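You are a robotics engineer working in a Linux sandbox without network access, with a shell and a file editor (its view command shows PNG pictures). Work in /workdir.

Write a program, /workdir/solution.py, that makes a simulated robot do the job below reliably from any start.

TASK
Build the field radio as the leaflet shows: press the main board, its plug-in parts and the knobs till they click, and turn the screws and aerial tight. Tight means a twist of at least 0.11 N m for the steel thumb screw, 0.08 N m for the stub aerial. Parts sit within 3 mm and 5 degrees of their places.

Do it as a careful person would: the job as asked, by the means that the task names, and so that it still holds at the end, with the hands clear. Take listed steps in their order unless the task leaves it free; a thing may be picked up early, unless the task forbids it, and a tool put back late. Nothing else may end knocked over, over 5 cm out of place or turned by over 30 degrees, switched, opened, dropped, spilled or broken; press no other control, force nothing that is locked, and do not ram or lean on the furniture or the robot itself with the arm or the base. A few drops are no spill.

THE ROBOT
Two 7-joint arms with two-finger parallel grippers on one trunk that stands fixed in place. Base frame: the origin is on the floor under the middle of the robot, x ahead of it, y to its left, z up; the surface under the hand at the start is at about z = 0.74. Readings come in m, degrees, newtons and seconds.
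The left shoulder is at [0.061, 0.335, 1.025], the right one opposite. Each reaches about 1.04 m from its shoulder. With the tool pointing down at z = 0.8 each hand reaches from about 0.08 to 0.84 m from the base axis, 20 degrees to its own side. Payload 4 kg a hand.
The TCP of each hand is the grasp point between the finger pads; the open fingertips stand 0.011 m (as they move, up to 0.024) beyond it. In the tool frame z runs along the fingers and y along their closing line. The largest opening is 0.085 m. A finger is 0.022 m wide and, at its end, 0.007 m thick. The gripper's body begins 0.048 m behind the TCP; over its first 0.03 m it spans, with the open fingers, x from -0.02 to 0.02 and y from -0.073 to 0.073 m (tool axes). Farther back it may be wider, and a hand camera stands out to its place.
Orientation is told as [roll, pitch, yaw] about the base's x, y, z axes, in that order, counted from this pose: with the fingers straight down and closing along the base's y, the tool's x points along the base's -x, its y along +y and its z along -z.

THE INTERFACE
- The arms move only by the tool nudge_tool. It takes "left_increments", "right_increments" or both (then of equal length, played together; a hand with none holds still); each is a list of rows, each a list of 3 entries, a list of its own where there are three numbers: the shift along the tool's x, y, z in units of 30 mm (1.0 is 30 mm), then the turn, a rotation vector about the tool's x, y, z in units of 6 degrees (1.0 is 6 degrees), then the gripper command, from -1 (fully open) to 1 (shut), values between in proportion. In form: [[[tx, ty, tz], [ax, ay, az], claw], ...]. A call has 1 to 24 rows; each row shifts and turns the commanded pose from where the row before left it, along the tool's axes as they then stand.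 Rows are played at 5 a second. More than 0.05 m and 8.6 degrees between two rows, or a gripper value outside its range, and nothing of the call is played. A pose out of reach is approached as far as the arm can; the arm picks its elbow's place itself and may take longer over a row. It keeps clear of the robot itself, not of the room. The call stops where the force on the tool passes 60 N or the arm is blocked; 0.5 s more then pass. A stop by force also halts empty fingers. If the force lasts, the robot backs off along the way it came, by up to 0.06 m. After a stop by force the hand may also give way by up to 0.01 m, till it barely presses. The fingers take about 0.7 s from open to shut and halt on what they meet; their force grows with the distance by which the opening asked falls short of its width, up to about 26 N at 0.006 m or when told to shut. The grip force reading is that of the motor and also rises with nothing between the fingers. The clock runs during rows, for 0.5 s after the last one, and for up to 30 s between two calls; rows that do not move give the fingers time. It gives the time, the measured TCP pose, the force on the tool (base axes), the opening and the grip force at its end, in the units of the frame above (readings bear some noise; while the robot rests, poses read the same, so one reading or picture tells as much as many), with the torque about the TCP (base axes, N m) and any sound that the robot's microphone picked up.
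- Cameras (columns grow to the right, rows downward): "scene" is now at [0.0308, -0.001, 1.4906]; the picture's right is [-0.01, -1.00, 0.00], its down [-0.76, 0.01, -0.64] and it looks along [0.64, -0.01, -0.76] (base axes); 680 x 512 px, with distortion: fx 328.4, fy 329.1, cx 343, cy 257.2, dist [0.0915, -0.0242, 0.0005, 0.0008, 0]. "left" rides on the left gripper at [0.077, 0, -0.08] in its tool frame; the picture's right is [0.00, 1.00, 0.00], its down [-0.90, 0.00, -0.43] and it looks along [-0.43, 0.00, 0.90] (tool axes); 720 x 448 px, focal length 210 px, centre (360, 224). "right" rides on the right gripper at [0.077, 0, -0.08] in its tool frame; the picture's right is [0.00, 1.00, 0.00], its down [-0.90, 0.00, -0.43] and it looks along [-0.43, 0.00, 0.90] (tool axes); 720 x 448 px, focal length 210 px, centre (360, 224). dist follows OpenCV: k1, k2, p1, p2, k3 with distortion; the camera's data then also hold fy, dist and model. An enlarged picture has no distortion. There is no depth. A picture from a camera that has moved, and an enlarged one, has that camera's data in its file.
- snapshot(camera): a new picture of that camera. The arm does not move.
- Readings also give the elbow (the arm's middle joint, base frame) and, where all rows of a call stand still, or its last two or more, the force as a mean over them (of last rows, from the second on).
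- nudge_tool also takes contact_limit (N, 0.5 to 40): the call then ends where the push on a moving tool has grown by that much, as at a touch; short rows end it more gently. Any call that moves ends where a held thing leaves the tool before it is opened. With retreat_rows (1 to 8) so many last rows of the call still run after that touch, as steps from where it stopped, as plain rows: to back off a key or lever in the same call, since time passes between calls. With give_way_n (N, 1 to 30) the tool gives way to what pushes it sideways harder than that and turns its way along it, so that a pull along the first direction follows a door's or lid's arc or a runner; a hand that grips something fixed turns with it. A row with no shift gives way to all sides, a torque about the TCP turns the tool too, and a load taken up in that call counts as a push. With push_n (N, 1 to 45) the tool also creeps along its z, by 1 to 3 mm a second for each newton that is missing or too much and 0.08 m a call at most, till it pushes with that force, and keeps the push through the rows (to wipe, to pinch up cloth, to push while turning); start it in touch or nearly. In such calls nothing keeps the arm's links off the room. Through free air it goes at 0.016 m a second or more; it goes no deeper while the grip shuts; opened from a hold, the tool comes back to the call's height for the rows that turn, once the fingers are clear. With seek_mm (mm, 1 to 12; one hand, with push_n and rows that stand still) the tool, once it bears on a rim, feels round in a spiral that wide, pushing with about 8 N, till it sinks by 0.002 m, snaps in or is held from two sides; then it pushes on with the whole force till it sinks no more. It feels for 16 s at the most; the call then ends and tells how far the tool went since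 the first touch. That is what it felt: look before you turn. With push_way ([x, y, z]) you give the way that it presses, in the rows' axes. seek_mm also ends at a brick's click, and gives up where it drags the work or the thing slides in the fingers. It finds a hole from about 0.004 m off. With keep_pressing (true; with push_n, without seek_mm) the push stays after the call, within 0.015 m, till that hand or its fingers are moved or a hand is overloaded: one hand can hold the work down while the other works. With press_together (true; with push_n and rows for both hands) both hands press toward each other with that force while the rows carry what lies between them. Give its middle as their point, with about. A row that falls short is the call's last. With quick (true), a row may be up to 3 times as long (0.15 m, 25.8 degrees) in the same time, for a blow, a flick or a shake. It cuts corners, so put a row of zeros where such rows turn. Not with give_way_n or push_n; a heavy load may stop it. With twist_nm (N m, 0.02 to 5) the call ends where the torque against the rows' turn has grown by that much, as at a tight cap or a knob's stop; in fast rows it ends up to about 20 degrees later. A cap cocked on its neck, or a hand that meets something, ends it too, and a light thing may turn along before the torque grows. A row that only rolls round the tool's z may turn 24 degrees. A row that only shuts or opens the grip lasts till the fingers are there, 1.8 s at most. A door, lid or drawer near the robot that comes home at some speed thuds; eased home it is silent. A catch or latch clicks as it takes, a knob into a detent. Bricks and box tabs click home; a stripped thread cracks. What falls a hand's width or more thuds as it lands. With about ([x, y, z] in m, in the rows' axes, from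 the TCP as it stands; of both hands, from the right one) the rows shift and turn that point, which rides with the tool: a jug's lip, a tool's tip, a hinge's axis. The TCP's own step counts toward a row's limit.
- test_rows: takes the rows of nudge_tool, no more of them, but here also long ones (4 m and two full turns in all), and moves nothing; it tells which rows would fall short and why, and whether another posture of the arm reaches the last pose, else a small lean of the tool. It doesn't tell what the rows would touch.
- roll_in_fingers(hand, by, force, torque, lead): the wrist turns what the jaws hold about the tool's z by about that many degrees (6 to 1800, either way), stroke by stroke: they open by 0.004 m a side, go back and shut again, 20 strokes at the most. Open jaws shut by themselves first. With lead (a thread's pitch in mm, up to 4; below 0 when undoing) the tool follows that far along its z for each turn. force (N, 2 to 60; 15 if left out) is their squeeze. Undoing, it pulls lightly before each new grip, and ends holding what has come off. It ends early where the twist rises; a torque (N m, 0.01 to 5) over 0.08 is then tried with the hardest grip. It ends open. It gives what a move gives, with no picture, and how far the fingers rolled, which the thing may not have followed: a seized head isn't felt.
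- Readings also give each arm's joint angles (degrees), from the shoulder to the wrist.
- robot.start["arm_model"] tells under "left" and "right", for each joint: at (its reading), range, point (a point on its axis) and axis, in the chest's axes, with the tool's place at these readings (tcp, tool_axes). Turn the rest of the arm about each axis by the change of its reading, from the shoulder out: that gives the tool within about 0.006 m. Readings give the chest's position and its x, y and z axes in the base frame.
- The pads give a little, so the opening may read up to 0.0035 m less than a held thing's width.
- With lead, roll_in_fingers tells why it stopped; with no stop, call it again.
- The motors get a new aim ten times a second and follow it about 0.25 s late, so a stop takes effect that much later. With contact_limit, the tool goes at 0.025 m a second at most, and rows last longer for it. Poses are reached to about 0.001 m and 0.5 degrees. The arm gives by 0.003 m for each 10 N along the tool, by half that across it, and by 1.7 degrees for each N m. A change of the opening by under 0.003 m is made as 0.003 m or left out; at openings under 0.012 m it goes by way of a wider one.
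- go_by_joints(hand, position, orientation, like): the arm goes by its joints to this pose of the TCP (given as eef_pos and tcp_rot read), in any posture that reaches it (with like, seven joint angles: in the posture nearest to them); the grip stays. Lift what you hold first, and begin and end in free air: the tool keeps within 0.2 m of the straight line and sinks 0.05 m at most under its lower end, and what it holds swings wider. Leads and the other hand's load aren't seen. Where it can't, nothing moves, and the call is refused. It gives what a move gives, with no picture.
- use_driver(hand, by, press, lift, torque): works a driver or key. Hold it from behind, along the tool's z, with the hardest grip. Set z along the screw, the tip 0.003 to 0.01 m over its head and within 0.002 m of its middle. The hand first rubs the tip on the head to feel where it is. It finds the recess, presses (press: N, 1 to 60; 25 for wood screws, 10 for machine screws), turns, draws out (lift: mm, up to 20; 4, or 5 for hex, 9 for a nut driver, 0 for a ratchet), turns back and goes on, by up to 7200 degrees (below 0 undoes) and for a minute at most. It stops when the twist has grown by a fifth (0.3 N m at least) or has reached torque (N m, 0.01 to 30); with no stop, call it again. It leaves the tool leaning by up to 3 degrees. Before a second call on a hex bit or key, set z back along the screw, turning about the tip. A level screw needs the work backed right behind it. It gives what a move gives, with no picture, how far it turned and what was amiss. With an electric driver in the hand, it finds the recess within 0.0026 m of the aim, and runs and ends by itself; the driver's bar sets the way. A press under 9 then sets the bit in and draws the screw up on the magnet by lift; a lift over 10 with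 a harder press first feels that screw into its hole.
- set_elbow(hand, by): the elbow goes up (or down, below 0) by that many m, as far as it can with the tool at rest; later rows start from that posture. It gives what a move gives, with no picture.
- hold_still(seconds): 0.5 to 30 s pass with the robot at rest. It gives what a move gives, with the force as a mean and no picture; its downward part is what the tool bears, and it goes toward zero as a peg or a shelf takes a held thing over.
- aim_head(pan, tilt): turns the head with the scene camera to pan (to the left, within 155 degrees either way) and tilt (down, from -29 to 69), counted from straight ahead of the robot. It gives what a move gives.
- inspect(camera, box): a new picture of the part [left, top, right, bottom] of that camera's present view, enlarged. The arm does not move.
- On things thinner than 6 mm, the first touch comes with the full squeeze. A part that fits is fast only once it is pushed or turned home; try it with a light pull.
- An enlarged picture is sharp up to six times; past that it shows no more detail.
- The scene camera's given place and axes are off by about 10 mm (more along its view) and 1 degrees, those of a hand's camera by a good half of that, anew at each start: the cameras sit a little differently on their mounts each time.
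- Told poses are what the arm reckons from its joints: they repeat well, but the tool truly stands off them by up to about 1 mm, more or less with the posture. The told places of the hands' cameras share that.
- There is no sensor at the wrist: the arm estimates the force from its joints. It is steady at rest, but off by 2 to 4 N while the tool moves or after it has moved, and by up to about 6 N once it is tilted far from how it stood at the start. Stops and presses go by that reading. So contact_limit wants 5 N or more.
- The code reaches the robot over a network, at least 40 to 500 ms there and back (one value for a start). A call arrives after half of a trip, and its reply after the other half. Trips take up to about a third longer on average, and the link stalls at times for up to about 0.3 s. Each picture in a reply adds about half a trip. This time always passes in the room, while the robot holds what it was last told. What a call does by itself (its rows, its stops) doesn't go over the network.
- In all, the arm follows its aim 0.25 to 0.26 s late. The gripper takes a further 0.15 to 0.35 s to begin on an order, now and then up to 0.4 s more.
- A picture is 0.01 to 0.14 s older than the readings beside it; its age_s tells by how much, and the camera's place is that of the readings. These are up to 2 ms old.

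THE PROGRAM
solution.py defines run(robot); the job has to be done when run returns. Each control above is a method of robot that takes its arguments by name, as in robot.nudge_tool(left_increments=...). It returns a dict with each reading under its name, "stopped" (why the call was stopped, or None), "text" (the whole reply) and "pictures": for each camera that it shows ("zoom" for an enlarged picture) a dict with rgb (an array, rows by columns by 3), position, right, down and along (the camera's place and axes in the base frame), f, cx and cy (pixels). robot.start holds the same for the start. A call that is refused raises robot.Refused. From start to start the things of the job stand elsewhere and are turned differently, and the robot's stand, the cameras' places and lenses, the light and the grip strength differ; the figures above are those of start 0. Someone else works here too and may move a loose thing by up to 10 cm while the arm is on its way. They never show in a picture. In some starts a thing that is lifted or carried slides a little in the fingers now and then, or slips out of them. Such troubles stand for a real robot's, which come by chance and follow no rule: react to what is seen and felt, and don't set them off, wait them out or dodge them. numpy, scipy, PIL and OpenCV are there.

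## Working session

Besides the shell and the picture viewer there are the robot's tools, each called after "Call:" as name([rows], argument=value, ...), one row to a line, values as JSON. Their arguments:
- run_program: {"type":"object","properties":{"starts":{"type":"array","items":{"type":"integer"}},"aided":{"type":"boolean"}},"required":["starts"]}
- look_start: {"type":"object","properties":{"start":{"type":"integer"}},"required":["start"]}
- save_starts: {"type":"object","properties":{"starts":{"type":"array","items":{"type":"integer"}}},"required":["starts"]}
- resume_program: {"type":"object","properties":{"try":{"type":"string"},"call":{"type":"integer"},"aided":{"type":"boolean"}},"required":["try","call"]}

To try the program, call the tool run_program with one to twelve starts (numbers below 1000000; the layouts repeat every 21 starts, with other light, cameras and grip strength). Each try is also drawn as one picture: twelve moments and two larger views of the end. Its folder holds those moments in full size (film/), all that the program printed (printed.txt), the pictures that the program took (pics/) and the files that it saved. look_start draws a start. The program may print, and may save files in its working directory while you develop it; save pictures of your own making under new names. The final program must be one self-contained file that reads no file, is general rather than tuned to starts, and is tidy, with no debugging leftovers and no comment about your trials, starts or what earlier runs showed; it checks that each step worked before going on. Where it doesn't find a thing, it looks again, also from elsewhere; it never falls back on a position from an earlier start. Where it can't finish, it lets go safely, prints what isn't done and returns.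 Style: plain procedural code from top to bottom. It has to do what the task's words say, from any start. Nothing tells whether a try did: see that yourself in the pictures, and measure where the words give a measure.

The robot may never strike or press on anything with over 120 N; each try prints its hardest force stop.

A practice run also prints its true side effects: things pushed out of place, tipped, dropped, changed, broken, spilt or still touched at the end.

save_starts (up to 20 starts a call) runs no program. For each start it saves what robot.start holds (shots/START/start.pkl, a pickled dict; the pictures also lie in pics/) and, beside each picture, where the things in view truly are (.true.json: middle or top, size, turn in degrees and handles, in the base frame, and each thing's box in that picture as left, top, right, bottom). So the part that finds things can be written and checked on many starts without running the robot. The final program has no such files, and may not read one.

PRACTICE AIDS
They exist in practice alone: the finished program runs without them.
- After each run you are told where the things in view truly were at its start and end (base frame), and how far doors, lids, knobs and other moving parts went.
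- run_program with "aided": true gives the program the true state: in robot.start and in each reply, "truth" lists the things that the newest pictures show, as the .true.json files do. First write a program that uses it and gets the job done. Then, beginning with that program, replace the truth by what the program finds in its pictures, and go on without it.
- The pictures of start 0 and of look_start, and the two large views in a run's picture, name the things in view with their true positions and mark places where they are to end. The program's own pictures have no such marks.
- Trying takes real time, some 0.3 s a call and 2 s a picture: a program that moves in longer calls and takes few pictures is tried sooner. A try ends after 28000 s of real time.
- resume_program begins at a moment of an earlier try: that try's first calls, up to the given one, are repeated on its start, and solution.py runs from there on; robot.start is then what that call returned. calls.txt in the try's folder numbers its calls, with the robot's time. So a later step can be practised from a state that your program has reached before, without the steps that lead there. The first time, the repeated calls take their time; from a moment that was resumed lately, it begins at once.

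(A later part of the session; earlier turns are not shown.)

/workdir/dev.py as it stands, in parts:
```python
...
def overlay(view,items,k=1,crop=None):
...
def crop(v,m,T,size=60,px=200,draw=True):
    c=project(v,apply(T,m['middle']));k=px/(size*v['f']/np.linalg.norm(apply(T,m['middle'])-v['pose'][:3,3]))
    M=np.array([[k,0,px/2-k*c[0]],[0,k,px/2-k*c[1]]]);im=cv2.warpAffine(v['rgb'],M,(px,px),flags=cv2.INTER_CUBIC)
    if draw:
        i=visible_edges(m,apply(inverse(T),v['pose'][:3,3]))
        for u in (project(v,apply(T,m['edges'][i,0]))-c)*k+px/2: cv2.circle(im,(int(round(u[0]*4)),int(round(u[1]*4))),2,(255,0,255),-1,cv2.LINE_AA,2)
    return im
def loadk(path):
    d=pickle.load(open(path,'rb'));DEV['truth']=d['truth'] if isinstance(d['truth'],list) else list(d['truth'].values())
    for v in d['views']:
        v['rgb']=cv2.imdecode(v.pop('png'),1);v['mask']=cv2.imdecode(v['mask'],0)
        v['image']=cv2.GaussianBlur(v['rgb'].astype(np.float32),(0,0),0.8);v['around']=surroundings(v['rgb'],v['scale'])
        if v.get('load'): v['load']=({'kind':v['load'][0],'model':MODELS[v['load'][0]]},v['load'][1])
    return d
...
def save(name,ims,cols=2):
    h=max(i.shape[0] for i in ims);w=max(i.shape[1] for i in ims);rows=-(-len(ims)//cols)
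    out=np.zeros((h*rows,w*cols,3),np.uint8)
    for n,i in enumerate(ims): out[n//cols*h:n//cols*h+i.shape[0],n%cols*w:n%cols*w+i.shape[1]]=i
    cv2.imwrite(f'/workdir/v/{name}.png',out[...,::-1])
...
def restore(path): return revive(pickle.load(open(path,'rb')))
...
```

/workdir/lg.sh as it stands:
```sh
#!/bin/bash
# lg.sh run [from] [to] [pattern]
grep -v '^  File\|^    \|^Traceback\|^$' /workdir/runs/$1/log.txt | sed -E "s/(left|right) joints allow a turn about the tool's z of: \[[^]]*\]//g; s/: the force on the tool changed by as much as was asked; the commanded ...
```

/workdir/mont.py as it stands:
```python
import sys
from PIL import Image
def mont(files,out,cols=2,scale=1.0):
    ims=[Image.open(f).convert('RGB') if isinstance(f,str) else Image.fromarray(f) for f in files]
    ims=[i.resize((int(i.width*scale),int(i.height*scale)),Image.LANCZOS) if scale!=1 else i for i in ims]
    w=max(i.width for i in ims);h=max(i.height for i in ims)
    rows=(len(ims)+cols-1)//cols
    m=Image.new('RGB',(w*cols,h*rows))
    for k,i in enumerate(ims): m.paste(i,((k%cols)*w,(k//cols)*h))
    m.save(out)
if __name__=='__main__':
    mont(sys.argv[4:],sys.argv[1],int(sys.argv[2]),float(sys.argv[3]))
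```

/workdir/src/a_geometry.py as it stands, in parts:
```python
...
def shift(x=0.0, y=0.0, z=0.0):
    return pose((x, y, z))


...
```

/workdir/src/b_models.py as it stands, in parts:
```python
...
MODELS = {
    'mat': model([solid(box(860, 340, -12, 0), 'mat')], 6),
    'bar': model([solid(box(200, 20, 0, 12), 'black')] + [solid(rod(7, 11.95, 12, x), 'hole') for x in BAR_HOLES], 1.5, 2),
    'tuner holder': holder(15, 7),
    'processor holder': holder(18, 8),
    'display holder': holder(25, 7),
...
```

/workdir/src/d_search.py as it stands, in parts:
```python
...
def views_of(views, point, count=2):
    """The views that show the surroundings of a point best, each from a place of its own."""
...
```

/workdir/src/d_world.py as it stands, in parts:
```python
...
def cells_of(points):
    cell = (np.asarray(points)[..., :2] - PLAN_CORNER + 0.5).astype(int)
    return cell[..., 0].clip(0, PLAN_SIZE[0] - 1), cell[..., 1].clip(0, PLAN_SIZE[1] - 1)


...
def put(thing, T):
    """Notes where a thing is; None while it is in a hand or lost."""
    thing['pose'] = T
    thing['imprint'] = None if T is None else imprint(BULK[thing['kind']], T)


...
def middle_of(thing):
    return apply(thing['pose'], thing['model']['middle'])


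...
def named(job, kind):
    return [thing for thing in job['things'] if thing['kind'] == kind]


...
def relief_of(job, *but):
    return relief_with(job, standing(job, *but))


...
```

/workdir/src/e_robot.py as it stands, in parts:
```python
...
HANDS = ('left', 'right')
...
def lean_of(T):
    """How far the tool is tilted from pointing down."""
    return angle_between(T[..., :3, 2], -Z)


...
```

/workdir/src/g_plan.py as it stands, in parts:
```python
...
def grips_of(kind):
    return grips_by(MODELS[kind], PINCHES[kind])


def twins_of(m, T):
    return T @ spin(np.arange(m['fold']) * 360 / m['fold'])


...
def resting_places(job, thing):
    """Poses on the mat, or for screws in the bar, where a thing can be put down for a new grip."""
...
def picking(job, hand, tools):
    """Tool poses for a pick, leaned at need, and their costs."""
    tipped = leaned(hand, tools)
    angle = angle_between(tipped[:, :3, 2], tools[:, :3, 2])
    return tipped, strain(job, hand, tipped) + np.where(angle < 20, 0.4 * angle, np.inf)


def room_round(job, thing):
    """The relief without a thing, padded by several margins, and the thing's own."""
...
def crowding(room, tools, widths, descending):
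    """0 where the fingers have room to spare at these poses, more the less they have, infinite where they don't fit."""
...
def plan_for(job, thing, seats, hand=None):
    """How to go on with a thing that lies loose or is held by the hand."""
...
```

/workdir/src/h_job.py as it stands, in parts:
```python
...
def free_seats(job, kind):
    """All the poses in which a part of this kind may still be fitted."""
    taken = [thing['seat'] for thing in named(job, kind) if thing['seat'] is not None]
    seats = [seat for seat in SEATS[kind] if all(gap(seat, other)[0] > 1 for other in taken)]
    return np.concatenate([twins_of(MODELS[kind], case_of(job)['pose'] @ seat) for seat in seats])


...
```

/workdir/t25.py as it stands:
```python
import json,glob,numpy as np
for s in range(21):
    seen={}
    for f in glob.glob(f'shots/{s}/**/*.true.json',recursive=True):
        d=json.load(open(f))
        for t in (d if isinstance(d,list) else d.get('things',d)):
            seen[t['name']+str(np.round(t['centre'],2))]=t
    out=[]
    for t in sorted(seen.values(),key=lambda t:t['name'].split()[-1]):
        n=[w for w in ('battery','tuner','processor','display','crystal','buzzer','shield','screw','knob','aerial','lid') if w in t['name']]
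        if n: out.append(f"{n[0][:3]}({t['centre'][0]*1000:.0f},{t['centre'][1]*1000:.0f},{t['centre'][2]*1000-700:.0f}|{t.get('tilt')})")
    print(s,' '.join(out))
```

```bash
cd /workdir && python t25.py 2>&1 | cut -c1-260 | head -60; du -sh runs; df -h . | tail -1
```

```text
0 bat(553,93,61|0) buz(884,-241,49|180) cry(562,-67,58|90) kno(596,-164,61|0) kno(494,-248,51|90) kno(823,-376,61|0) lid(770,300,80|0) tun(753,-176,60|0) pro(643,-312,60|0) dis(690,-422,51|13) scr(575,-109,62|90) scr(535,-173,62|90) scr(625,-385,62|90) scr(740
1 aer(680,-360,99|0) bat(583,332,61|0) cry(543,24,58|90) kno(613,-183,61|0) kno(593,-105,61|0) kno(717,-170,61|0) lid(770,300,80|0) tun(556,-58,60|0) pro(811,-93,60|0) dis(841,-329,61|0) scr(567,-165,67|0) scr(519,-204,62|90) scr(731,-387,62|90) scr(587,-280,6
2 bat(596,136,61|0) buz(613,-238,61|0) cry(724,-269,58|90) kno(653,-43,61|0) kno(531,-69,61|0) kno(488,29,51|90) lid(770,400,80|0) tun(896,-112,48|180) pro(616,-291,60|0) dis(755,-195,61|0) scr(570,-9,62|90) scr(540,-149,62|90) scr(615,81,62|90) scr(768,-19,62
3 bat(536,385,61|0) buz(583,122,61|0) cry(575,-264,58|90) kno(533,-1,61|0) kno(516,-74,61|0) kno(777,-285,61|0) lid(770,400,80|0) tun(630,-198,60|0) pro(669,-41,60|0) dis(522,-215,61|0) scr(614,-120,62|90) scr(661,-82,62|90) scr(801,-84,65|105) scr(846,-235,62
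4 bat(509,320,59|24) buz(604,-417,49|180) cry(611,97,58|90) kno(551,-62,61|0) kno(637,-196,61|0) kno(835,-133,61|0) lid(770,350,80|0) tun(727,-103,60|0) pro(869,-279,50|22) dis(760,-321,61|0) scr(542,-167,62|90) scr(662,-114,62|90) scr(493,-45,48|65) scr(846,-
5 bat(568,398,61|0) buz(696,-225,61|0) cry(501,-186,49|56) kno(635,-135,61|0) kno(591,-125,61|0) kno(760,-123,61|0) lid(770,400,80|0) tun(806,51,60|0) pro(804,151,60|0) dis(636,-272,61|0) scr(513,-40,62|90) scr(559,-6,62|90) scr(586,88,62|90) scr(716,-319,53|1
6 bat(570,434,61|0) buz(807,-115,61|0) cry(775,-195,58|90) kno(654,29,61|0) kno(624,-15,61|0) kno(608,105,61|0) lid(770,450,80|0) tun(799,22,60|0) pro(640,-157,60|0) dis(717,-277,50|27) scr(553,18,62|90) scr(590,-92,62|90) scr(526,-143,62|90) scr(639,-220,62|9
7 bat(570,108,61|0) buz(801,-228,61|0) cry(527,10,58|90) kno(640,-182,61|0) kno(495,-181,51|90) kno(817,-355,61|0) lid(770,350,80|0) tun(595,-229,60|0) pro(741,-189,63|18) dis(714,-100,61|0) scr(507,-10,48|64) scr(592,-134,62|90) scr(664,-278,62|90) scr(726,-3
8 bat(587,177,61|0) buz(834,-16,61|0) cry(825,28,58|90) kno(611,-100,61|0) kno(526,-108,61|0) kno(683,-267,61|0) lid(770,350,80|0) tun(599,5,60|0) pro(768,-268,61|23) dis(635,-300,61|0) scr(543,-197,62|90) scr(662,-193,62|90) scr(721,-221,64|103) scr(557,-324,
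9 bat(569,337,61|0) buz(678,-298,61|0) cry(891,-406,46|90) kno(659,-259,61|0) kno(526,-173,61|0) kno(565,-47,61|0) lid(770,300,80|0) tun(608,-316,60|0) pro(848,-334,60|0) dis(747,-209,61|0) scr(653,-188,62|90) scr(605,-182,62|90) scr(711,-123,62|90) scr(738,-2
10 bat(516,374,61|0) buz(599,-147,61|0) cry(732,76,58|90) kno(659,57,61|0) kno(609,-47,61|0) kno(781,-223,49|0) lid(770,500,80|0) tun(497,-73,48|0) pro(684,-78,60|0) dis(784,55,61|33) scr(527,1,62|90) scr(600,91,62|90) scr(664,-19,62|90) scr(827,-192,62|90) sh
11 bat(490,169,53|90) buz(532,-157,61|0) cry(738,-179,58|90) kno(518,91,61|0) kno(543,37,61|0) kno(483,-231,49|180) lid(770,500,80|0) tun(622,-207,60|0) pro(788,-145,62|26) dis(825,107,61|0) scr(591,-14,62|90) scr(544,-6,62|90) scr(582,113,62|90) scr(723,-128,
12 bat(561,36,61|0) buz(652,-247,61|0) cry(517,-345,58|90) kno(490,-176,51|88) kno(610,-161,61|0) kno(815,19,61|0) lid(770,350,80|0) tun(835,-331,60|0) pro(846,-193,60|0) dis(780,-322,61|0) scr(582,-73,62|90) scr(641,-116,62|90) scr(729,-158,62|90) scr(722,-30
13 bat(536,199,61|0) buz(568,34,61|0) cry(552,69,58|90) kno(653,-158,61|0) kno(520,-180,61|0) kno(587,-345,61|0) lid(770,350,80|0) tun(802,129,60|0) pro(519,-328,60|0) dis(801,6,61|0) scr(600,-124,62|90) scr(616,-51,62|90) scr(816,-249,62|90) scr(662,-244,62|9
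14 bat(561,390,61|0) buz(839,-61,61|0) cry(649,-161,58|90) kno(632,-112,61|0) kno(601,-56,61|0) kno(639,-256,61|0) lid(770,400,80|0) tun(586,201,60|0) pro(820,-114,62|14) dis(747,-134,62|39) scr(548,-147,65|104) scr(566,-13,62|90) scr(535,159,62|90) scr(802,-2
15 aer(680,-360,99|0) bat(559,-48,61|0) buz(751,-272,61|0) kno(564,-107,61|0) kno(648,-158,61|0) kno(497,-342,51|90) lid(770,300,80|0) tun(553,16,60|0) pro(836,-245,60|0) dis(603,-428,49|32) scr(530,-170,62|90) scr(530,-246,62|90) scr(711,-373,62|90) scr(733,-
16 bat(561,39,61|0) buz(667,-82,61|0) cry(603,158,58|90) kno(649,-20,61|0) kno(503,-35,51|90) kno(732,-46,61|0) lid(770,400,80|0) tun(799,46,60|0) pro(842,-155,60|0) dis(699,-188,61|32) scr(521,-104,62|90) scr(573,-26,62|90) scr(567,113,62|90) scr(633,-223,62|
17 bat(503,32,57|20) buz(850,-183,61|0) cry(744,-111,58|90) kno(643,-65,61|0) kno(602,-84,61|0) kno(516,-201,61|0) lid(770,400,80|0) tun(707,-147,61|29) pro(724,-308,60|0) dis(798,-272,61|0) scr(575,-15,62|90) scr(539,-76,62|90) scr(593,-210,62|90) scr(601,-29
18 bat(517,437,61|0) buz(549,115,61|0) cry(539,157,58|90) kno(484,39,49|180) kno(604,-38,61|0) kno(745,-89,61|0) lid(770,500,80|0) tun(757,-205,60|0) pro(824,247,60|0) dis(841,-171,61|0) scr(651,27,62|90) scr(581,61,62|90) scr(561,212,62|90) scr(493,-77,52|180
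19 bat(575,353,61|0) buz(523,-257,61|0) cry(854,-127,58|90) kno(621,-60,61|0) kno(610,-139,61|0) kno(834,49,61|0) lid(770,400,80|0) tun(777,-284,60|0) pro(848,-265,60|0) dis(607,-297,61|0) scr(518,-135,62|90) scr(638,-18,62|90) scr(703,-374,50|90) scr(549,62,6
20 
3.3G	runs
/dev/vda        252G  5.2G   76G   7% /
```

```bash
cd /workdir && cp -r src src_bak7 && export OMP_NUM_THREADS=1 OPENBLAS_NUM_THREADS=1 && cat > t66.py <<'E'
import resource,sys,time
def rss(): return resource.getrusage(resource.RUSAGE_SELF).ru_maxrss//1024
from dev import *
print('import',rss())
job=restore(sys.argv[1]);print('restore',rss())
kind=sys.argv[2]
for thing in named(job,kind):
    if thing['seat'] is not None or thing['pose'] is None: continue
    t=time.time()
    print(len(grips_of(kind)[0]),len(resting_places(job,thing)),rss(),time.time()-t)
    try: plan=plan_for(job,thing,free_seats(job,kind))
    except Trouble as e: print(e)
    print(rss(),time.time()-t)
E
python t66.py runs/019_start27/ck/0211.pkl crystal; ps aux --sort=-rss | head -5 | cut -c1-200
```

```text
import 103
restore 134
4560 768 173 0.14857816696166992
route crystal 18.7 [('right', [782.0, -193.0, 759.0], 4), ('right', [662.0, -116.0, 758.0], 0), ('left', [662.0, -116.0, 758.0], 50), ('left', [584.0, 173.0, 752.0], 40), ('left', [584.0, 173.0, 752.0], 0), ('left', [715.0, 177.0, 765.0], 1)]
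623 45.115113735198975
USER       PID %CPU %MEM    VSZ   RSS TTY      STAT START   TIME COMMAND
root         1  0.4  0.3  67252 14740 ?        S<Ll 09:12   2:04 /process_api --firecracker-init --addr 0.0.0.0:2024 --max-ws-buffer-size 32768 --block-local-connections --log-vsock-port 5002 --contro
agent     8857  0.0  0.1   7112  4192 ?        R    17:02   0:00 ps aux --sort=-rss
agent      444  0.0  0.0   6100  3604 ?        Ss   09:12   0:00 bash /dev/fd/3
```

```bash
cd /workdir && export OMP_NUM_THREADS=1 OPENBLAS_NUM_THREADS=1 && python -m cProfile -s cumtime t66.py runs/019_start27/ck/0211.pkl crystal 2>&1 | head -34 | cut -c1-150
```

```text
import 106
restore 136
4560 768 175 0.14908933639526367
route crystal 18.7 [('right', [782.0, -193.0, 759.0], 4), ('right', [662.0, -116.0, 758.0], 0), ('left', [662.0, -116.0, 758.0], 50), ('left', [584.0,
625 40.848432779312134
         1225760 function calls (1209024 primitive calls) in 42.512 seconds

   Ordered by: cumulative time

   ncalls  tottime  percall  cumtime  percall filename:lineno(function)
    532/1    0.008    0.000   42.513   42.513 {built-in method builtins.exec}
        1    0.000    0.000   42.513   42.513 t66.py:1(<module>)
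        1    0.001    0.001   40.699   40.699 g_plan.py:256(plan_for)
        2    0.754    0.377   40.600   20.300 g_plan.py:183(plan_by)
      278   22.567    0.081   29.556    0.106 g_plan.py:163(cheapest_route)
    14980    8.697    0.001    8.697    0.001 {method 'reduce' of 'numpy.ufunc' objects}
     6809    0.034    0.000    7.050    0.001 {method 'min' of 'numpy.ndarray' objects}
     7158    0.017    0.000    7.019    0.001 _methods.py:45(_amin)
      485    0.027    0.000    5.334    0.011 g_plan.py:146(crowding)
     1940    0.138    0.000    5.256    0.003 g_plan.py:148(clear)
        8    0.282    0.035    4.819    0.602 g_plan.py:118(strain)
       24    0.028    0.001    3.915    0.163 e_robot.py:77(in_reach)
     3339    0.980    0.000    3.377    0.001 d_world.py:15(clearance)
       56    1.233    0.022    2.625    0.047 e_robot.py:60(forearm_of)
     3364    1.769    0.001    2.337    0.001 d_world.py:10(cells_of)
       72    0.005    0.000    1.961    0.027 __init__.py:1(<module>)
       32    0.196    0.006    1.911    0.060 e_robot.py:70(roll_of)
      679    0.415    0.001    1.631    0.002 a_geometry.py:20(unit)
     1506    0.472    0.000    1.609    0.001 _linalg.py:2623(norm)
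     3856    1.536    0.000    1.555    0.000 a_geometry.py:46(apply)
    641/2    0.004    0.000    1.220    0.610 <frozen importlib._bootstrap>:1349(_find_and_load)
    639/2    0.003    0.000    1.220    0.610 <frozen importlib._bootstrap>:1304(_find_and_load_unlocked)
    611/2    0.003    0.000    1.220    0.610 <frozen importlib._bootstrap>:911(_load_unlocked)
   1505/6    0.005    0.000    1.220    0.203 <frozen importlib._bootstrap>:480(_call_with_frames_removed)
```

```bash
cd /workdir && ./lg.sh 019_start28 0 99999 'TROUBLE|located|route screw|close screw' | head -40; ls runs/019_start28/ck | tail -4
```

```text
[71 95s w184] located lid 801 [770. 350. 784.] 0 False
[71 95s w189] located board 400 [645. 345. 772.] 0 False
[71 95s w195] located bar 455 [ 567. -206. 758.] 1 False
[71 95s w255] located display 256 [ 715. -101. 763.] 0 False
[71 95s w255] located battery 239 [570. 107. 762.] 1 False
[71 95s w255] located processor 174 [ 742. -190. 764.] 19 False
[71 95s w255] located tuner 112 [ 596. -230. 761.] 1 False
[71 95s w301] located display holder 203 [ 795. -271. 760.] 2 False
[71 95s w301] located processor holder 176 [ 795. -186. 760.] 1 False
[71 95s w301] located tuner holder 162 [ 795. -116. 760.] 1 False
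[71 95s w301] located crystal holder 147 [ 720. -181. 759.] 0 False
[71 95s w301] located buzzer holder 142 [ 720. -241. 760.] 1 False
[71 95s w367] located buzzer 103 [ 802. -229. 762.] 4 False
[71 95s w367] located knob 127 [ 640. -183. 762.] 1 False
[71 95s w367] located aerial 136 [ 680. -311. 801.] 0 False
[71 95s w367] located knob 113 [ 817. -356. 763.] 1 False
[71 95s w394] located screw 163 [ 664. -279. 763.] 89 False
[71 95s w394] located screw 147 [ 727. -336. 763.] 90 False
[71 95s w394] located shield 197 [813. -0. 764.] 0 False
[71 95s w394] located screw 127 [ 593. -135. 762.] 90 False
[71 95s w394] located crystal 71 [527. 9. 759.] 93 False
[71 95s w396] located knob 50 [ 496. -181. 753.] 90 False
[71 95s w401] located screw 107 [507. -10. 748.] 63 False
[395 805s w1779] route screw 11.8 [(right, [661, -291, 763], 49), (right, [567, -116, 755], 39), (left, [567, -116, 755], 1), (left, [655, 169, 782], 0)]
[403 828s w1806] close screw 1.32 moved [-0.9 1.2 0.9] <err [0.2 0.2 1.8] tilt 90/90>
[403 828s w1814] route screw 11.5 [(right, [660, -290, 764], 40), (right, [567, -236, 755], 49), (right, [567, -236, 755], 1), (right, [656, -31, 783], 0)]
[409 846s w1837] route screw 8.6 [(right, [0, 0, 0], 50), (right, [567, -176, 755], 50), (right, [567, -176, 755], 1), (right, [656, -31, 783], 0)]
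[421 874s w1899] route screw 0.4 [(right, [569, -173, 756], 1), (right, [656, -31, 783], 0)]
[426 880s w1911] close screw 1.35 moved [-0.7 -2.3 -0.1] <err [ 0. -0.2 1.9] tilt 0/0>
[426 880s w1912] route screw 0.4 [(right, [568, -175, 756], 0), (right, [656, -31, 783], 0)]
[432 892s w1930] route screw 0.1 [(right, [0, 0, 0], 0), (right, [656, -31, 783], 0)]
[445 916s w2006] route screw 12.0 [(right, [728, -323, 763], 50), (right, [567, -116, 756], 40), (left, [567, -116, 756], 0), (left, [657, 170, 783], 0)]
[451 934s w2030] close screw 1.35 moved [-1.6 -0.1 -0.1] <err [ 0.3 -0.8 1.3] tilt 90/90>
[451 934s w2035] route screw 11.1 [(right, [726, -323, 763], 40), (right, [567, -116, 756], 50), (left, [567, -116, 756], 0), (left, [657, 170, 783], 0)]
[457 949s w2060] route screw 8.7 [(right, [0, 0, 0], 50), (right, [567, -116, 756], 50), (left, [567, -116, 756], 0), (left, [657, 170, 783], 0)]
[469 986s w2167] route screw 0.4 [(left, [567, -116, 756], 2), (left, [657, 170, 783], 0)]
[476 998s w2181] close screw 1.26 moved [ 0. 0.1 -0.4] <err [-0.1 0.6 1. ] tilt 0/0>
[476 998s w2182] route screw 0.4 [(left, [567, -115, 756], 0), (left, [657, 170, 783], 0)]
[482 1011s w2197] route screw 0.1 [(left, [0, 0, 0], 0), (left, [657, 170, 783], 0)]
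[495 1038s w2270] route screw ROUGH [(inf, None), (np.float64(2.6), np.int64(27)), (np.float64(2.6), np.int64(27))] [(left, [581, 57, 763], 6), (right, [569, 61, 763], 4)]
0564.pkl
0575.pkl
0582.pkl
0588.pkl
```

```bash
cd /workdir && W=220 ./lg.sh 019_start28 494 99999 | head -70 | awk 'NR<45'
```

```text
[495 1038s w2261] radio 0.56 [ 0.1 0.6 -0.5 -0.2 0.1 -0.1] at [706.1 69.9 752.9]
[495 1038s w2261] sits screw [0.14 0.16 0.78 0.42] [-0.3 0.2 5.2 -0.5 -0.1 -0. ] <err [ 0.3 0.1 -4.9] tilt 0/0>
[495 1038s w2261] == screw cpu 346
[495 1038s w2270] route screw ROUGH [(inf, None), (np.float64(2.6), np.int64(27)), (np.float64(2.6), np.int64(27))] [(left, [581, 57, 763], 6), (right, [569, 61, 763], 4)]
[502 1056s w2292] close screw 1.29 moved [-0.4 0.4 1. ] <err [ 0.2 -0.3 1.3] tilt 90/90>
[502 1056s w2301] route screw ROUGH [(inf, None), (np.float64(2.3), np.int64(27)), (np.float64(0.3), np.int64(27))] [(left, [606, 264, 763], 0), (right, [640, -98, 763], 0)]
[506 1075s w2317] pick screw right short 0.3 width 27 26.9 lean 0.0 spare 14 off [-0.4 0.1 -0.6 -0.2 0. -0.2]
[508 1076s w2323] held screw [0. 0. 0.] 0.74 0.74 [0.1 0.2 0.1 0.1 0. 0.4] <err [-0.1 -0.7 0.9] tilt 90/90>
[511 1079s w2327] held screw [0. 0. 0.] 0.76 0.76 [-0. -0. -0. -0. -0. 0.3] <err [ 0.5 -0.6 0.6] tilt 90/90>
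[512 1082s w2330] set down, short 11.7
[513 1084s w2332] TROUBLE the screw could not be put down there
[516 1086s w2338] held screw [0. 0. 0.] 0.73 0.73 [-0. -0.1 0. 0. -0. 0.3] <err [-0.2 -0.2 1.4] tilt 90/90>
[518 1090s w2344] set down, short -0.3
[520 1093s w2349] == screw cpu 369
[520 1093s w2358] route screw ROUGH [(inf, None), (np.float64(inf), np.int64(27)), (np.float64(inf), np.int64(27))] [(left, [630, -332, 756], 4), (right, [630, -332, 756], 4)]
[520 1093s w2358] TROUBLE there is no way to bring the screw to its place
[520 1093s w2358] == screw cpu 378
[520 1093s w2364] route screw 17.0 [(right, [642, -241, 763], 10), (right, [648, -252, 763], 10), (left, [648, -252, 763], 40), (left, [568, -116, 756], 50), (left, [568, -116, 756], 0), (left, [756, 170, 782], 0)]
[526 1112s w2383] close screw 1.25 moved [-0.3 0.2 -0.1] <err [ 0.8 -0.8 0.9] tilt 90/90>
[526 1112s w2386] route screw 17.0 [(right, [642, -241, 763], 10), (right, [648, -252, 763], 10), (left, [648, -252, 763], 40), (left, [568, -116, 756], 50), (left, [568, -116, 756], 0), (left, [756, 170, 782], 0)]
[531 1128s w2401] pick screw right short 0.5 width 20 19.5 lean 10.0 spare 14 off [ 0.7 0.6 -0.3 -0.2 -0.1 0.2]
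[533 1129s w2406] held screw [0. 0. 0.] 0.84 0.84 [ 0.1 -0. 0.1 -0. -0. -0.1] <err [-0.2 -0.7 1.1] tilt 90/90>
[533 1129s w2406] == screw cpu 388
[533 1129s w2407] route screw 16.6 [(right, [0, 0, 0], 100), (right, [648, -252, 763], 10), (left, [648, -252, 763], 40), (left, [568, -116, 756], 50), (left, [568, -116, 756], 0), (left, [756, 170, 782], 0)]
[536 1135s w2416] held screw [0. 0. 0.] 0.88 0.88 [ 0. -0. 0. -0. -0. -0.1] <err [-0.3 -0.2 1.2] tilt 90/90>
[538 1139s w2422] set down, short -0.8
[540 1142s w2426] == screw cpu 390
[540 1142s w2429] route screw 11.3 [(left, [649, -251, 763], 40), (left, [568, -116, 756], 50), (left, [568, -116, 756], 0), (left, [756, 170, 782], 0)]
[547 1155s w2447] close screw 1.33 moved [ 0.3 0.3 -0.2] <err [0.4 0.1 0.4] tilt 90/90>
[547 1155s w2451] route screw 11.3 [(left, [649, -251, 762], 40), (left, [568, -116, 756], 50), (left, [568, -116, 756], 0), (left, [756, 170, 782], 0)]
[551 1168s w2463] pick screw left short 0.5 width 20 19.5 lean 40.0 spare 14 off [ 0.5 0.6 -0.4 0.2 -0.1 -0.2]
[553 1169s w2468] held screw [0. 0. 0.] 0.77 0.77 [-0.3 0. -0.2 0.1 0. -0.2] <err [0.3 0.4 0.7] tilt 90/90>
[553 1169s w2468] == screw cpu 400
[553 1169s w2470] route screw 8.9 [(left, [0, 0, 0], 50), (left, [568, -116, 756], 50), (left, [568, -116, 756], 0), (left, [756, 170, 782], 0)]
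[557 1179s w2485] held screw [0. 0. 0.] 0.78 0.78 [ 0. -0.1 0. 0.1 -0. -0.1] <err [-0.5 -0.1 0.7] tilt 0/0>
[558 1179s w2487] bar 0.96 [ 1.5 1.2 -1.3 -0.2 -0.1 -0. ] at [ 569. -204.5 752. ]
[560 1182s w2491] held screw [0. 0. 0.] 0.82 0.82 [-0. -0.1 -0. 0. -0. -0.1] <err [-0.4 -0.2 0.9] tilt 0/0>
[561 1182s w2493] bar 0.98 [-1.8 -0.7 -0.5 -0.1 0.1 0. ] at [ 567.2 -205.2 752.9]
[562 1185s w2496] FEED screw short -0.2 rim 9 lean 50.0 off [ 0.2 -0.7]
[564 1189s w2505] == screw cpu 403
[564 1189s w2506] route screw 0.7 [(left, [568, -116, 756], 0), (left, [756, 170, 782], 0)]
[569 1196s w2517] close screw 1.24 moved [0.2 0.5 0.2] <err [-0.1 0.5 1.2] tilt 0/0>
[569 1196s w2517] route screw 0.7 [(left, [568, -115, 756], 0), (left, [756, 170, 782], 0)]
[573 1206s w2527] pick screw left short 0.5 width 20 19.9 lean 0.0 spare 14 off [-0.6 0. -0.4 0.1 -0.1 0.1]
```

```bash
cd /workdir && export OMP_NUM_THREADS=1 OPENBLAS_NUM_THREADS=1 && cat > t67.py <<'E'
from dev import *
job=restore('runs/019_start28/ck/0588.pkl')
th=[t for t in named(job,'screw') if t['seat'] is None][0]
print(th['pose'],middle_of(th),job['mat'])
d=loadk(glob.glob('runs/019_start28/k/*survey*')[0])
vs=views_of(d['views'][4:],middle_of(th),4)
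ims=[crop(v,th['model'],th['pose'],90,300,dr) for dr in (False,True) for v in vs]
save('a',ims,len(vs))
r=relief_of(job)
c=cells_of(middle_of(th))
print(r[c[0]-14:c[0]+22:2,c[1]-16:c[1]+17:2].round().astype(int)-740)
print([ (t['centre'],t['yaw'],t['tilt']) for t in d['truth'] if 'screw' in t['name']])
E
python t67.py
```

```text
[[  0.16   0.93  -0.34 511.53]
 [ -0.42   0.38   0.83 -20.5 ]
 [  0.89   0.01   0.45 742.26]
 [  0.     0.     0.     1.  ]] [507.28 -10.17 747.86] [[  0.     1.     0.   684.34]
 [ -1.     0.     0.    67.81]
 [  0.     0.     1.   753.35]
 [  0.     0.     0.     1.  ]]
[[ 1  1  1  1  1  1  1  1  1  1  1  1  1  1  1  1  1]
 [ 1  1  1  1  1  1  1  1  1  1 15 15 12  1  1  1  1]
 [ 1  1  1  1  1  1  1  1 14 17 19 17 13 10  1  1  1]
 [ 1  1  1  1  1  1  1 15 17 19 20 18 15 11  7  1  1]
 [ 1  1  1  1  1  1  1 17 18 20 21 20 16 13  9  5  1]
 [ 1  1  1  1  1  1 10 18 19 20 21 21 18 14 10  7  1]
 [ 1  1  1  1  1 10 12 18 19 20 21 22 19 16 12  8  1]
 [ 1  1  1  1  5 11 12 18 19 20 21 22 21 17 13 10  1]
 [ 1  1  1  5  7 11 12 13 19 19 20 21 21 19 15 11  1]
 [ 1  1  1  6  7  8 12 12 18 18 19 19 19 19 16 13  1]
 [ 1  1  1  5  5  5  1 10 10 17 17 17 17 16 15  1  1]
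 [13 13 13 13 13 13 13 13 13 13 14 13 13 13 13 13 13]
 [13 13 13 13 13 13 13 13 13 13 13 13 13 13 13 13 13]
 [13 13 13 13 13 13 13 13 13 13 13 13 13 13 13 13 13]
 [13 13 13 13 13 13 13 13 13 13 13 13 13 13 13 13 13]
 [13 13 13 13 13 13 13 13 13 13 13 13 13 13 13 13 13]
 [13 13 13 13 13 13 13 13 13 13 13 13 13 13 13 13 13]
 [13 13 13 13 13 13 13 13 13 13 13 13 13 13 13 13 13]]
[([0.507, -0.01, 0.748], -62.0, 64), ([0.592, -0.134, 0.762], 58.0, 90), ([0.664, -0.278, 0.762], -107.0, 90), ([0.726, -0.335, 0.762], 86.0, 90)]
```

View /workdir/v/a.png

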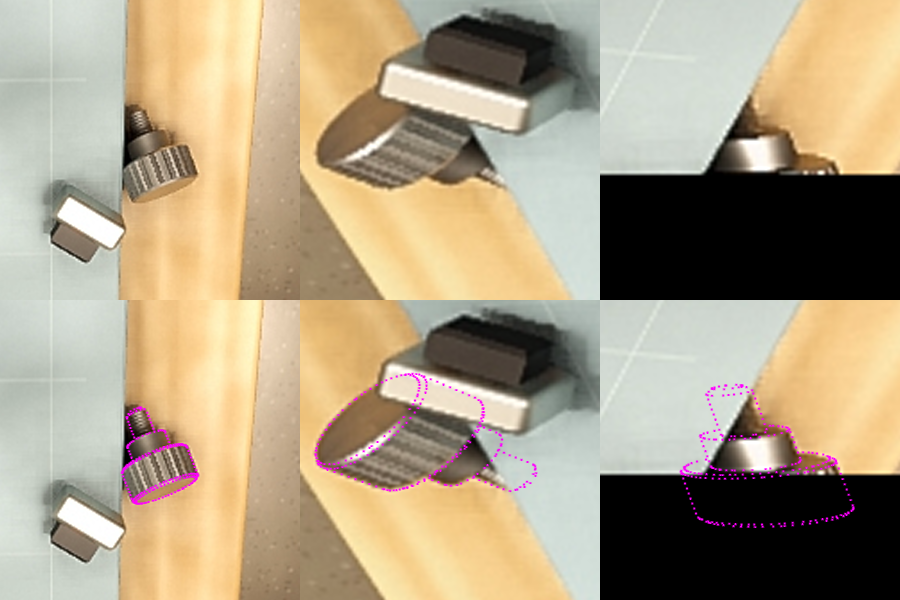

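```bash
cd /workdir && export OMP_NUM_THREADS=1 OPENBLAS_NUM_THREADS=1 && cat > t67.py <<'E'
from dev import *
job=restore('runs/019_start28/ck/0588.pkl')
th=[t for t in named(job,'screw') if t['seat'] is None][0]
T0=th['pose']
grips,widths,costs=grips_of('screw')
print(len(grips))
for d in [(0,0,0),(0,0,1.4),(-1,0,1.4),(-2,0,1.4),(-4,0,1.4),(-8,0,1.4),(-12,0,1.4)]:
    put(th,shift(*d)@T0);room=room_round(job,th)
    tools=(twins_of(th['model'],th['pose'])[:,None]@grips).reshape(-1,4,4);w=np.tile(widths,24);c=np.tile(costs,24)
    out=[]
    for h in HANDS:
        t,cost=picking(job,h,tools);i=np.isfinite(cost)
        cr=crowding(room,t[i],w[i],True)
        ok=np.isfinite(cr)
        out.append((h,int(i.sum()),[(float(v),int((cr==v).sum())) for v in (0,1,5)],np.round(np.sort((cr+cost[i]+c[i]))[:3],1), lean_of(t[i][ok]).round()[:6]))
    print(d,out)
E
python t67.py; cat t23.py | head -50
```

```text
1520
(0, 0, 0) [('left', 2610, [(0.0, 0), (1.0, 0), (5.0, 0)], array([inf, inf, inf]), array([], dtype=float64)), ('right', 4564, [(0.0, 0), (1.0, 0), (5.0, 0)], array([inf, inf, inf]), array([], dtype=float64))]
(0, 0, 1.4) [('left', 2628, [(0.0, 0), (1.0, 0), (5.0, 10)], array([8. , 8. , 8.1]), array([29., 27., 27., 27., 27., 27.])), ('right', 4556, [(0.0, 0), (1.0, 0), (5.0, 2)], array([8.4, 8.4, inf]), array([28., 28.]))]
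(-1, 0, 1.4) [('left', 2634, [(0.0, 0), (1.0, 0), (5.0, 10)], array([8. , 8. , 8.1]), array([29., 27., 27., 27., 27., 27.])), ('right', 4568, [(0.0, 0), (1.0, 0), (5.0, 2)], array([8.4, 8.4, inf]), array([28., 28.]))]
(-2, 0, 1.4) [('left', 2638, [(0.0, 0), (1.0, 0), (5.0, 12)], array([7.8, 7.8, 8. ]), array([29., 27., 27., 27., 27., 14.])), ('right', 4576, [(0.0, 0), (1.0, 0), (5.0, 8)], array([7.8, 7.8, 8. ]), array([28., 14., 14., 18., 28., 18.]))]
(-4, 0, 1.4) [('left', 2654, [(0.0, 0), (1.0, 0), (5.0, 24)], array([7.4, 7.4, 7.5]), array([29., 27., 27., 27., 27., 16.])), ('right', 4584, [(0.0, 0), (1.0, 0), (5.0, 36)], array([7.4, 7.4, 7.5]), array([28., 16., 16., 14., 14., 14.]))]
(-8, 0, 1.4) [('left', 2680, [(0.0, 16), (1.0, 0), (5.0, 26)], array([2.4, 2.4, 2.5]), array([29., 27., 27., 27., 40., 30.])), ('right', 4596, [(0.0, 44), (1.0, 6), (5.0, 34)], array([2.4, 2.4, 2.5]), array([28., 16., 16., 16., 16., 16.]))]
(-12, 0, 1.4) [('left', 2686, [(0.0, 40), (1.0, 8), (5.0, 68)], array([0.9, 0.9, 1. ]), array([13., 13., 13., 13., 13., 13.])), ('right', 4600, [(0.0, 102), (1.0, 46), (5.0, 186)], array([0.9, 0.9, 1. ]), array([53., 53., 53., 53., 43., 43.]))]
from dev import *
import time,sys,dev
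res=pickle.load(open('loc.pkl','rb'))
dev.log=lambda *a: LOG.append(a)
for r in [RUNS[int(i)] for i in sys.argv[1:]] or RUNS:
    things=res[r][2]
    job={'things':[new_thing(k,T) for k,T in things],'held':dict.fromkeys(HANDS),'beyond':{h:[] for h in HANDS},'spoilt':[]}
    case=named(job,'case')[0];C=case['pose'];mat=shift(*(C@shift(0,-20,0))[:3,3])@spin(-90);job['mat']=mat;case['seat']=pose()
    g=np.full(PLAN_SIZE,mat[2,3]-12,np.float32);c,h=imprint(MODELS['mat'],mat);g[c]=h;job['ground']=g;job['bare mat']=relief_of(job)==g
    out=[]
    for kind in SEATS:
        for th in named(job,kind):
            S=free_seats(job,kind);LOG=[];t0=time.time()
            try:
                p=plan_for(job,th,S);rt=LOG[-1][3]
                out.append(f"{kind}:{p['cost']:.1f}"+''.join(f"{'/' if i%2==0 else '>'}{x[0][0] if i%2==0 else ''}{x[2]}" for i,x in enumerate(rt))+f"({time.time()-t0:.0f}s)")
                i=np.argmin(np.linalg.norm(S[:,:3,3]-rt[-1][1],axis=1))
            except Trouble as e: out.append(f"{kind}:FAIL({time.time()-t0:.0f}s)@{middle_of(th).round()}");i=0
            th['seat']=inverse(C)@S[i];put(th,S[i])
    print(r,' '.join(out),flush=True)
```

```bash
cd /workdir && W=240 ./lg.sh 019_start24 70 99999 | grep -v located | head -40; ls runs/019_start24/k | head -30; ls runs/019_start24; for r in runs/01[2-9]_*; do [ -f $r/log.txt ] && echo $r $(grep -c 'pick ' $r/log.txt) $(grep -o 'the [a-z]* slipped' $r/log.txt | awk '{print $2}'); done
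```

```text
[71 75s w350] [(case, [704, 121, 777]), (lid, [770, 399, 782]), (board, [645, 395, 771]), (bar, [566, -154, 757]), (display, [522, -214, 761]), (tuner, [629, -197, 759]), (processor, [669, -41, 761]), (battery, [536, 385, 760]), (display ho
[71 75s w350] == board cpu 78
[71 75s w351] route board 1.0 [(left, [645, 395, 766], 0), (left, [714, 133, 762], 0)]
[79 120s w413] close board 1.27 moved [-0.1 -0. -0. ] <err [ 0. 0.2 -0.4] yaw 0 tilt 1/0>
[79 120s w414] route board 1.0 [(left, [645, 395, 766], 1), (left, [714, 133, 762], 0)]
[83 132s w423] pick board left short -0.1 width 17.7 17.7 lean 1.0 spare 14 off [-0.1 -0.3 -0.3 0.2 -0.2 -0. ]
[85 133s w430] held board [0. 0. 0.] 0.79 0.79 [-0. 0.1 -0.1 0.4 -0.2 -0. ] <err [-0.3 0.4 -0.2] yaw 0 tilt 0/0>
[85 133s w430] == board cpu 87
[85 133s w430] route board 0.0 [(left, [0, 0, 0], 0), (left, [714, 133, 762], 0)]
[87 136s w435] {} left [683.5 243.4 843.9] F [0.2 1.3 0.5] w 0.0 | stopped in row 5 (left hand): the held thing left the tool; the commanded pose is now the measured one
[87 136s w435] TROUBLE the board slipped out of the fingers
[87 136s w435] == board cpu 87
[91 145s w445] set_elbow {hand: left, by: 0.02} left [534.5 48.7 956. ] F [0.2 1.6 0. ] w 85.1 | 
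[105 151s w460] TROUBLE the board is not to be seen
[105 151s w460] == board cpu 88
[159 190s w535] == board cpu 93
[159 190s w535] route board 0.9 [(left, [672, 293, 774], 2), (left, [714, 133, 762], 0)]
[167 207s w562] close board 0.79 moved [0.2 0.5 0.3] <err [-0.5 0.7 -2.2] yaw -0 tilt 5/11>
[167 207s w562] TROUBLE the board is not where it was
[167 207s w562] == board cpu 100
[188 228s w599] TROUBLE the board is not to be seen
[188 228s w599] == board cpu 103
[238 264s w665] TROUBLE the board is not to be seen
[238 264s w665] == board cpu 107
[294 312s w743] == board cpu 111
[294 312s w743] route board 0.9 [(left, [673, 293, 775], 1), (left, [714, 133, 762], 0)]
[302 329s w767] close board 0.82 moved [ 0.6 0.2 -2.1] <err [ 0.2 0.5 -3.1] yaw 1 tilt 4/11>
[302 329s w767] TROUBLE the board is not where it was
[302 329s w767] == board cpu 118
[306 344s w780] set_elbow {hand: left, by: 0.02} left [533.5 142.2 957.4] F [ 0.4 0.4 -0.6] w 85.1 | 
[320 350s w794] TROUBLE the board is not to be seen
[320 350s w794] == board cpu 120
[374 391s w858] TROUBLE the board is not to be seen
[374 391s w858] == board cpu 124
[426 436s w928] == board cpu 129
[426 436s w928] route board 0.9 [(left, [676, 292, 771], 1), (left, [714, 133, 762], 0)]
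[434 452s w958] close board 0.71 moved [-2.1 0.6 1.1] <err [ 0.7 -0.4 -3.9] yaw 1 tilt 5/11>
[434 452s w958] TROUBLE the board is not where it was
[434 452s w958] == board cpu 136
[451 471s w991] TROUBLE the board is not to be seen
0000_find_case_.pkl
0012_calibrate_.pkl
0054_calibrate_.pkl
0071_survey_.pkl
0079_close_board.pkl
0085_held_board.pkl
0105_search_board.pkl
0159_search_board.pkl
0167_close_board.pkl
0188_search_board.pkl
0238_search_board.pkl
0294_search_board.pkl
0302_close_board.pkl
0320_search_board.pkl
0374_search_board.pkl
0426_search_board.pkl
0434_close_board.pkl
0451_search_board.pkl
0505_search_board.pkl
0557_search_board.pkl
0565_close_board.pkl
0582_search_board.pkl
0632_search_board.pkl
0685_search_board.pkl
0693_close_board.pkl
0710_search_board.pkl
0760_search_board.pkl
0816_search_board.pkl
0824_close_board.pkl
0845_search_board.pkl
calls.txt
ck
film
film.png
k
log.txt
pics
printed.txt
solution.py
texts.txt
runs/012_start13 7
runs/012_start4 10
runs/012_start5 10
runs/012_start9 7
runs/013_start13 0
runs/013_start4 0
runs/013_start5 0
runs/013_start9 0
runs/014_start1 9
runs/014_start13 15
runs/014_start5 13
runs/014_start9 12 screw screw
runs/015_start21 30
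runs/015_start23 0
runs/015_start25 34 board board display screw
runs/015_start39 29
runs/019_start23 26
runs/019_start24 1 board
runs/019_start27 5
runs/019_start28 20
runs/019_start29 31 crystal shield
runs/019_start31 30
runs/019_start32 8
runs/019_start33 31
```

```bash
cd /workdir && export OMP_NUM_THREADS=1 OPENBLAS_NUM_THREADS=1 && cat > t68.py <<'E'
from dev import *
d=loadk('runs/019_start24/k/0167_close_board.pkl')
print([t for t in d['truth'] if 'board' in t['name']])
ims=[overlay(v,[(MODELS['board'],d['T'])]) for v in d['views']]
d=loadk('runs/019_start24/k/0105_search_board.pkl')
vs=views_of(d['views'],np.array([673,293,781.]),2)
ims+=[v['rgb'] for v in vs]
print(len(d['views']),len(vs))
save('a',ims,2)
E
python t68.py
```

```text
[{'name': 'green main board', 'centre': [0.673, 0.293, 0.781], 'size': [0.16, 0.056, 0.01], 'yaw': -91.0, 'tilt': 11, 'foot_top_z': [0.761, 0.801]}]
8 2
```

View /workdir/v/a.png

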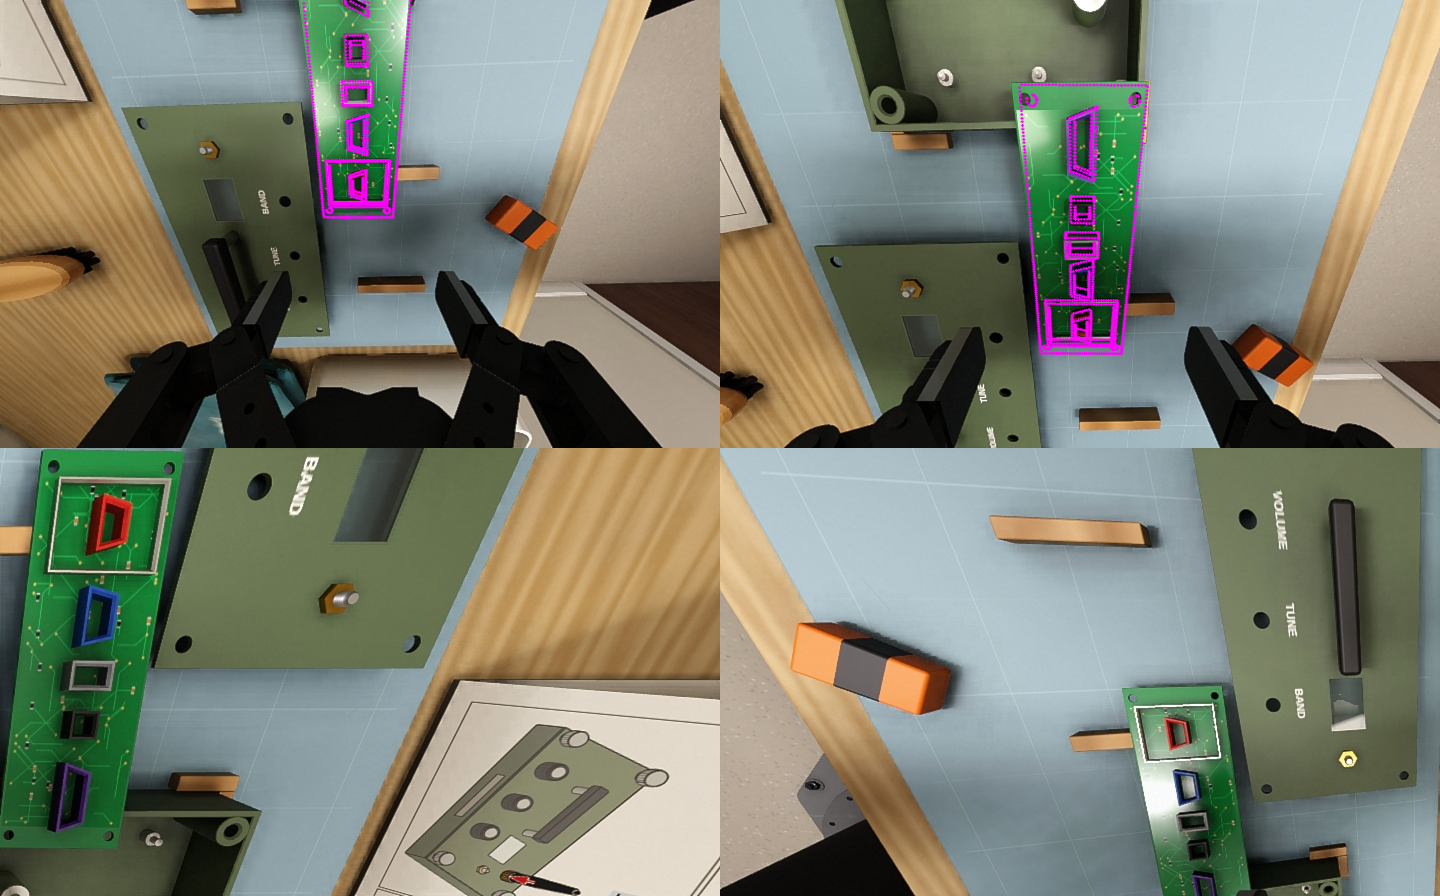

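```bash
cd /workdir && grep -h ' close ' runs/01[5-9]_*/log.txt | awk '{print $6, $5}' | sort -n | awk '$1<1.08' | tr '\n' ';'; echo; grep -h ' close ' runs/01[5-9]_*/log.txt | wc -l; W=230 ./lg.sh 019_start31 0 99999 | grep -n -B14 -A22 'did not go in' | cut -d- -f2- | grep -v 'radio 0' | head -60
```

```text
-0.31 buzzer;-0.29 knob;-0.03 tuner;0.42 screw;0.6 board;0.66 board;0.68 board;0.71 board;0.71 board;0.77 board;0.77 board;0.79 board;0.82 board;0.96 buzzer;0.99 crystal;0.99 screw;1.04 buzzer;1.05 crystal;
282
[201 365s w987] pads [-0.9, 3] <err [-1.1 -0.3 0.7] yaw -180 tilt 0/0>
[201 365s w987] route display 1.0 [(left, [560, 180, 753], 0), (left, [714, 175, 765], 1)]
[205 377s w998] pick display left short 0.3 width 22 22.0 lean 0.0 spare 14 off [-0.9 -0.1 -0.1 0.2 0.2 0.3]
[207 378s w1002] held display [0. 0. 0.] 0.97 0.97 [ 0.3 -0. 0.2 0.1 0.1 -0.1] <err [-0.4 -0.7 0.4] yaw 180 tilt 0/0>
[207 378s w1002] == display cpu 165
[207 378s w1002] route display 0.1 [(left, [0, 0, 0], 0), (left, [714, 175, 765], 0)]
[210 383s w1010] held display [0. 0. 0.] 0.92 0.92 [ 0. -0. 0. 0. 0.1 -0.1] <err [-0.1 -0.8 0.5] yaw -180 tilt 1/1>
[213 387s w1021] held display [0. 0. 0.] 0.98 0.98 [ 0. -0. 0. 0. 0. -0.] <err [-0.5 -0.2 -0.1] yaw -180 tilt 0/1>
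[214 387s w1029] == lined up display cpu 171
[215 393s w1040] FEED display short 8.1 rim 7 lean 0.0 off [ 0.5 -0.4]
[216 401s w1070] {push_n: 10, seek_mm: 3} left [711.8 174.2 806.3] F [-1.2 -0.9 1.4] w 22.0 | the left tool went since the first touch: [-0.00, 0.00, 0.00] stopped in row 8 (left hand): it sank and bears again, or is held from two
[216 401s w1070] SOUGHT short 7.8 off [-2.5 0.8]
138:[217 404s w1074] TROUBLE the display did not go in
[220 409s w1084] held display [0. 0. 0.] 0.9 0.9 [-0. -0. -0. 0.2 0.1 0. ] <err [ 0.1 -0.3 0.4] yaw 180 tilt 0/0>
[222 414s w1091] set down, short 0.2
[224 418s w1097] == display cpu 172
[224 418s w1098] route display 1.0 [(left, [561, 180, 753], 0), (left, [714, 174, 765], 0)]
[229 422s w1117] close display 1.43 moved [-0.1 -0. -0.9] <err [-0.3 0.2 -0.4] yaw -180 tilt 0/0>
[229 422s w1117] pads [-1.7, 0.5] <err [-0.3 0.2 -0.4] yaw -180 tilt 0/0>
[229 422s w1117] route display 1.0 [(left, [561, 180, 752], 0), (left, [714, 174, 765], 0)]
[233 433s w1127] pick display left short 0.1 width 34 34.0 lean 0.0 spare 14 off [-0.6 0.6 -0.1 -0.1 0.4 -0.1]
[235 434s w1132] held display [0. 0. 0.] 0.77 0.77 [-0.2 -0. -0.2 -0. 0.1 -0. ] <err [ 0.1 -0.1 -1. ] yaw 179 tilt 0/2>
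[235 434s w1132] == display cpu 177
[235 434s w1133] route display 0.0 [(left, [0, 0, 0], 0), (left, [714, 174, 765], 1)]
[238 440s w1142] held display [0. 0. 0.] 0.87 0.87 [0. 0.1 0. 0.1 0.1 0. ] <err [-0.8 -0.3 -0.7] yaw 180 tilt 1/2>
[241 444s w1153] held display [0. 0. 0.] 0.85 0.85 [-0. 0. -0. 0. 0.2 0. ] <err [-0.7 -0.2 -1. ] yaw 179 tilt 1/1>
[242 444s w1160] == lined up display cpu 183
[243 450s w1168] FEED display short 7.3 rim 7 lean 1.0 off [-0.5 -0.4]
[244 467s w1221] {push_n: 10, seek_mm: 3} left [711.6 174.4 803.6] F [-1.1 -1.7 9.5] w 34.0 | the left tool went since the first touch: [-0.00, -0.00, -0.00]
[244 467s w1221] SOUGHT short 6.0 off [-2.2 -0.7]
[245 469s w1227] {push_n: 20} left [711.5 174.5 803.5] F [-4.3 0.3 21. ] w 34.0 | 
[245 469s w1227] PRESSED display False short 5.9
[247 473s w1234] == display cpu 183
```

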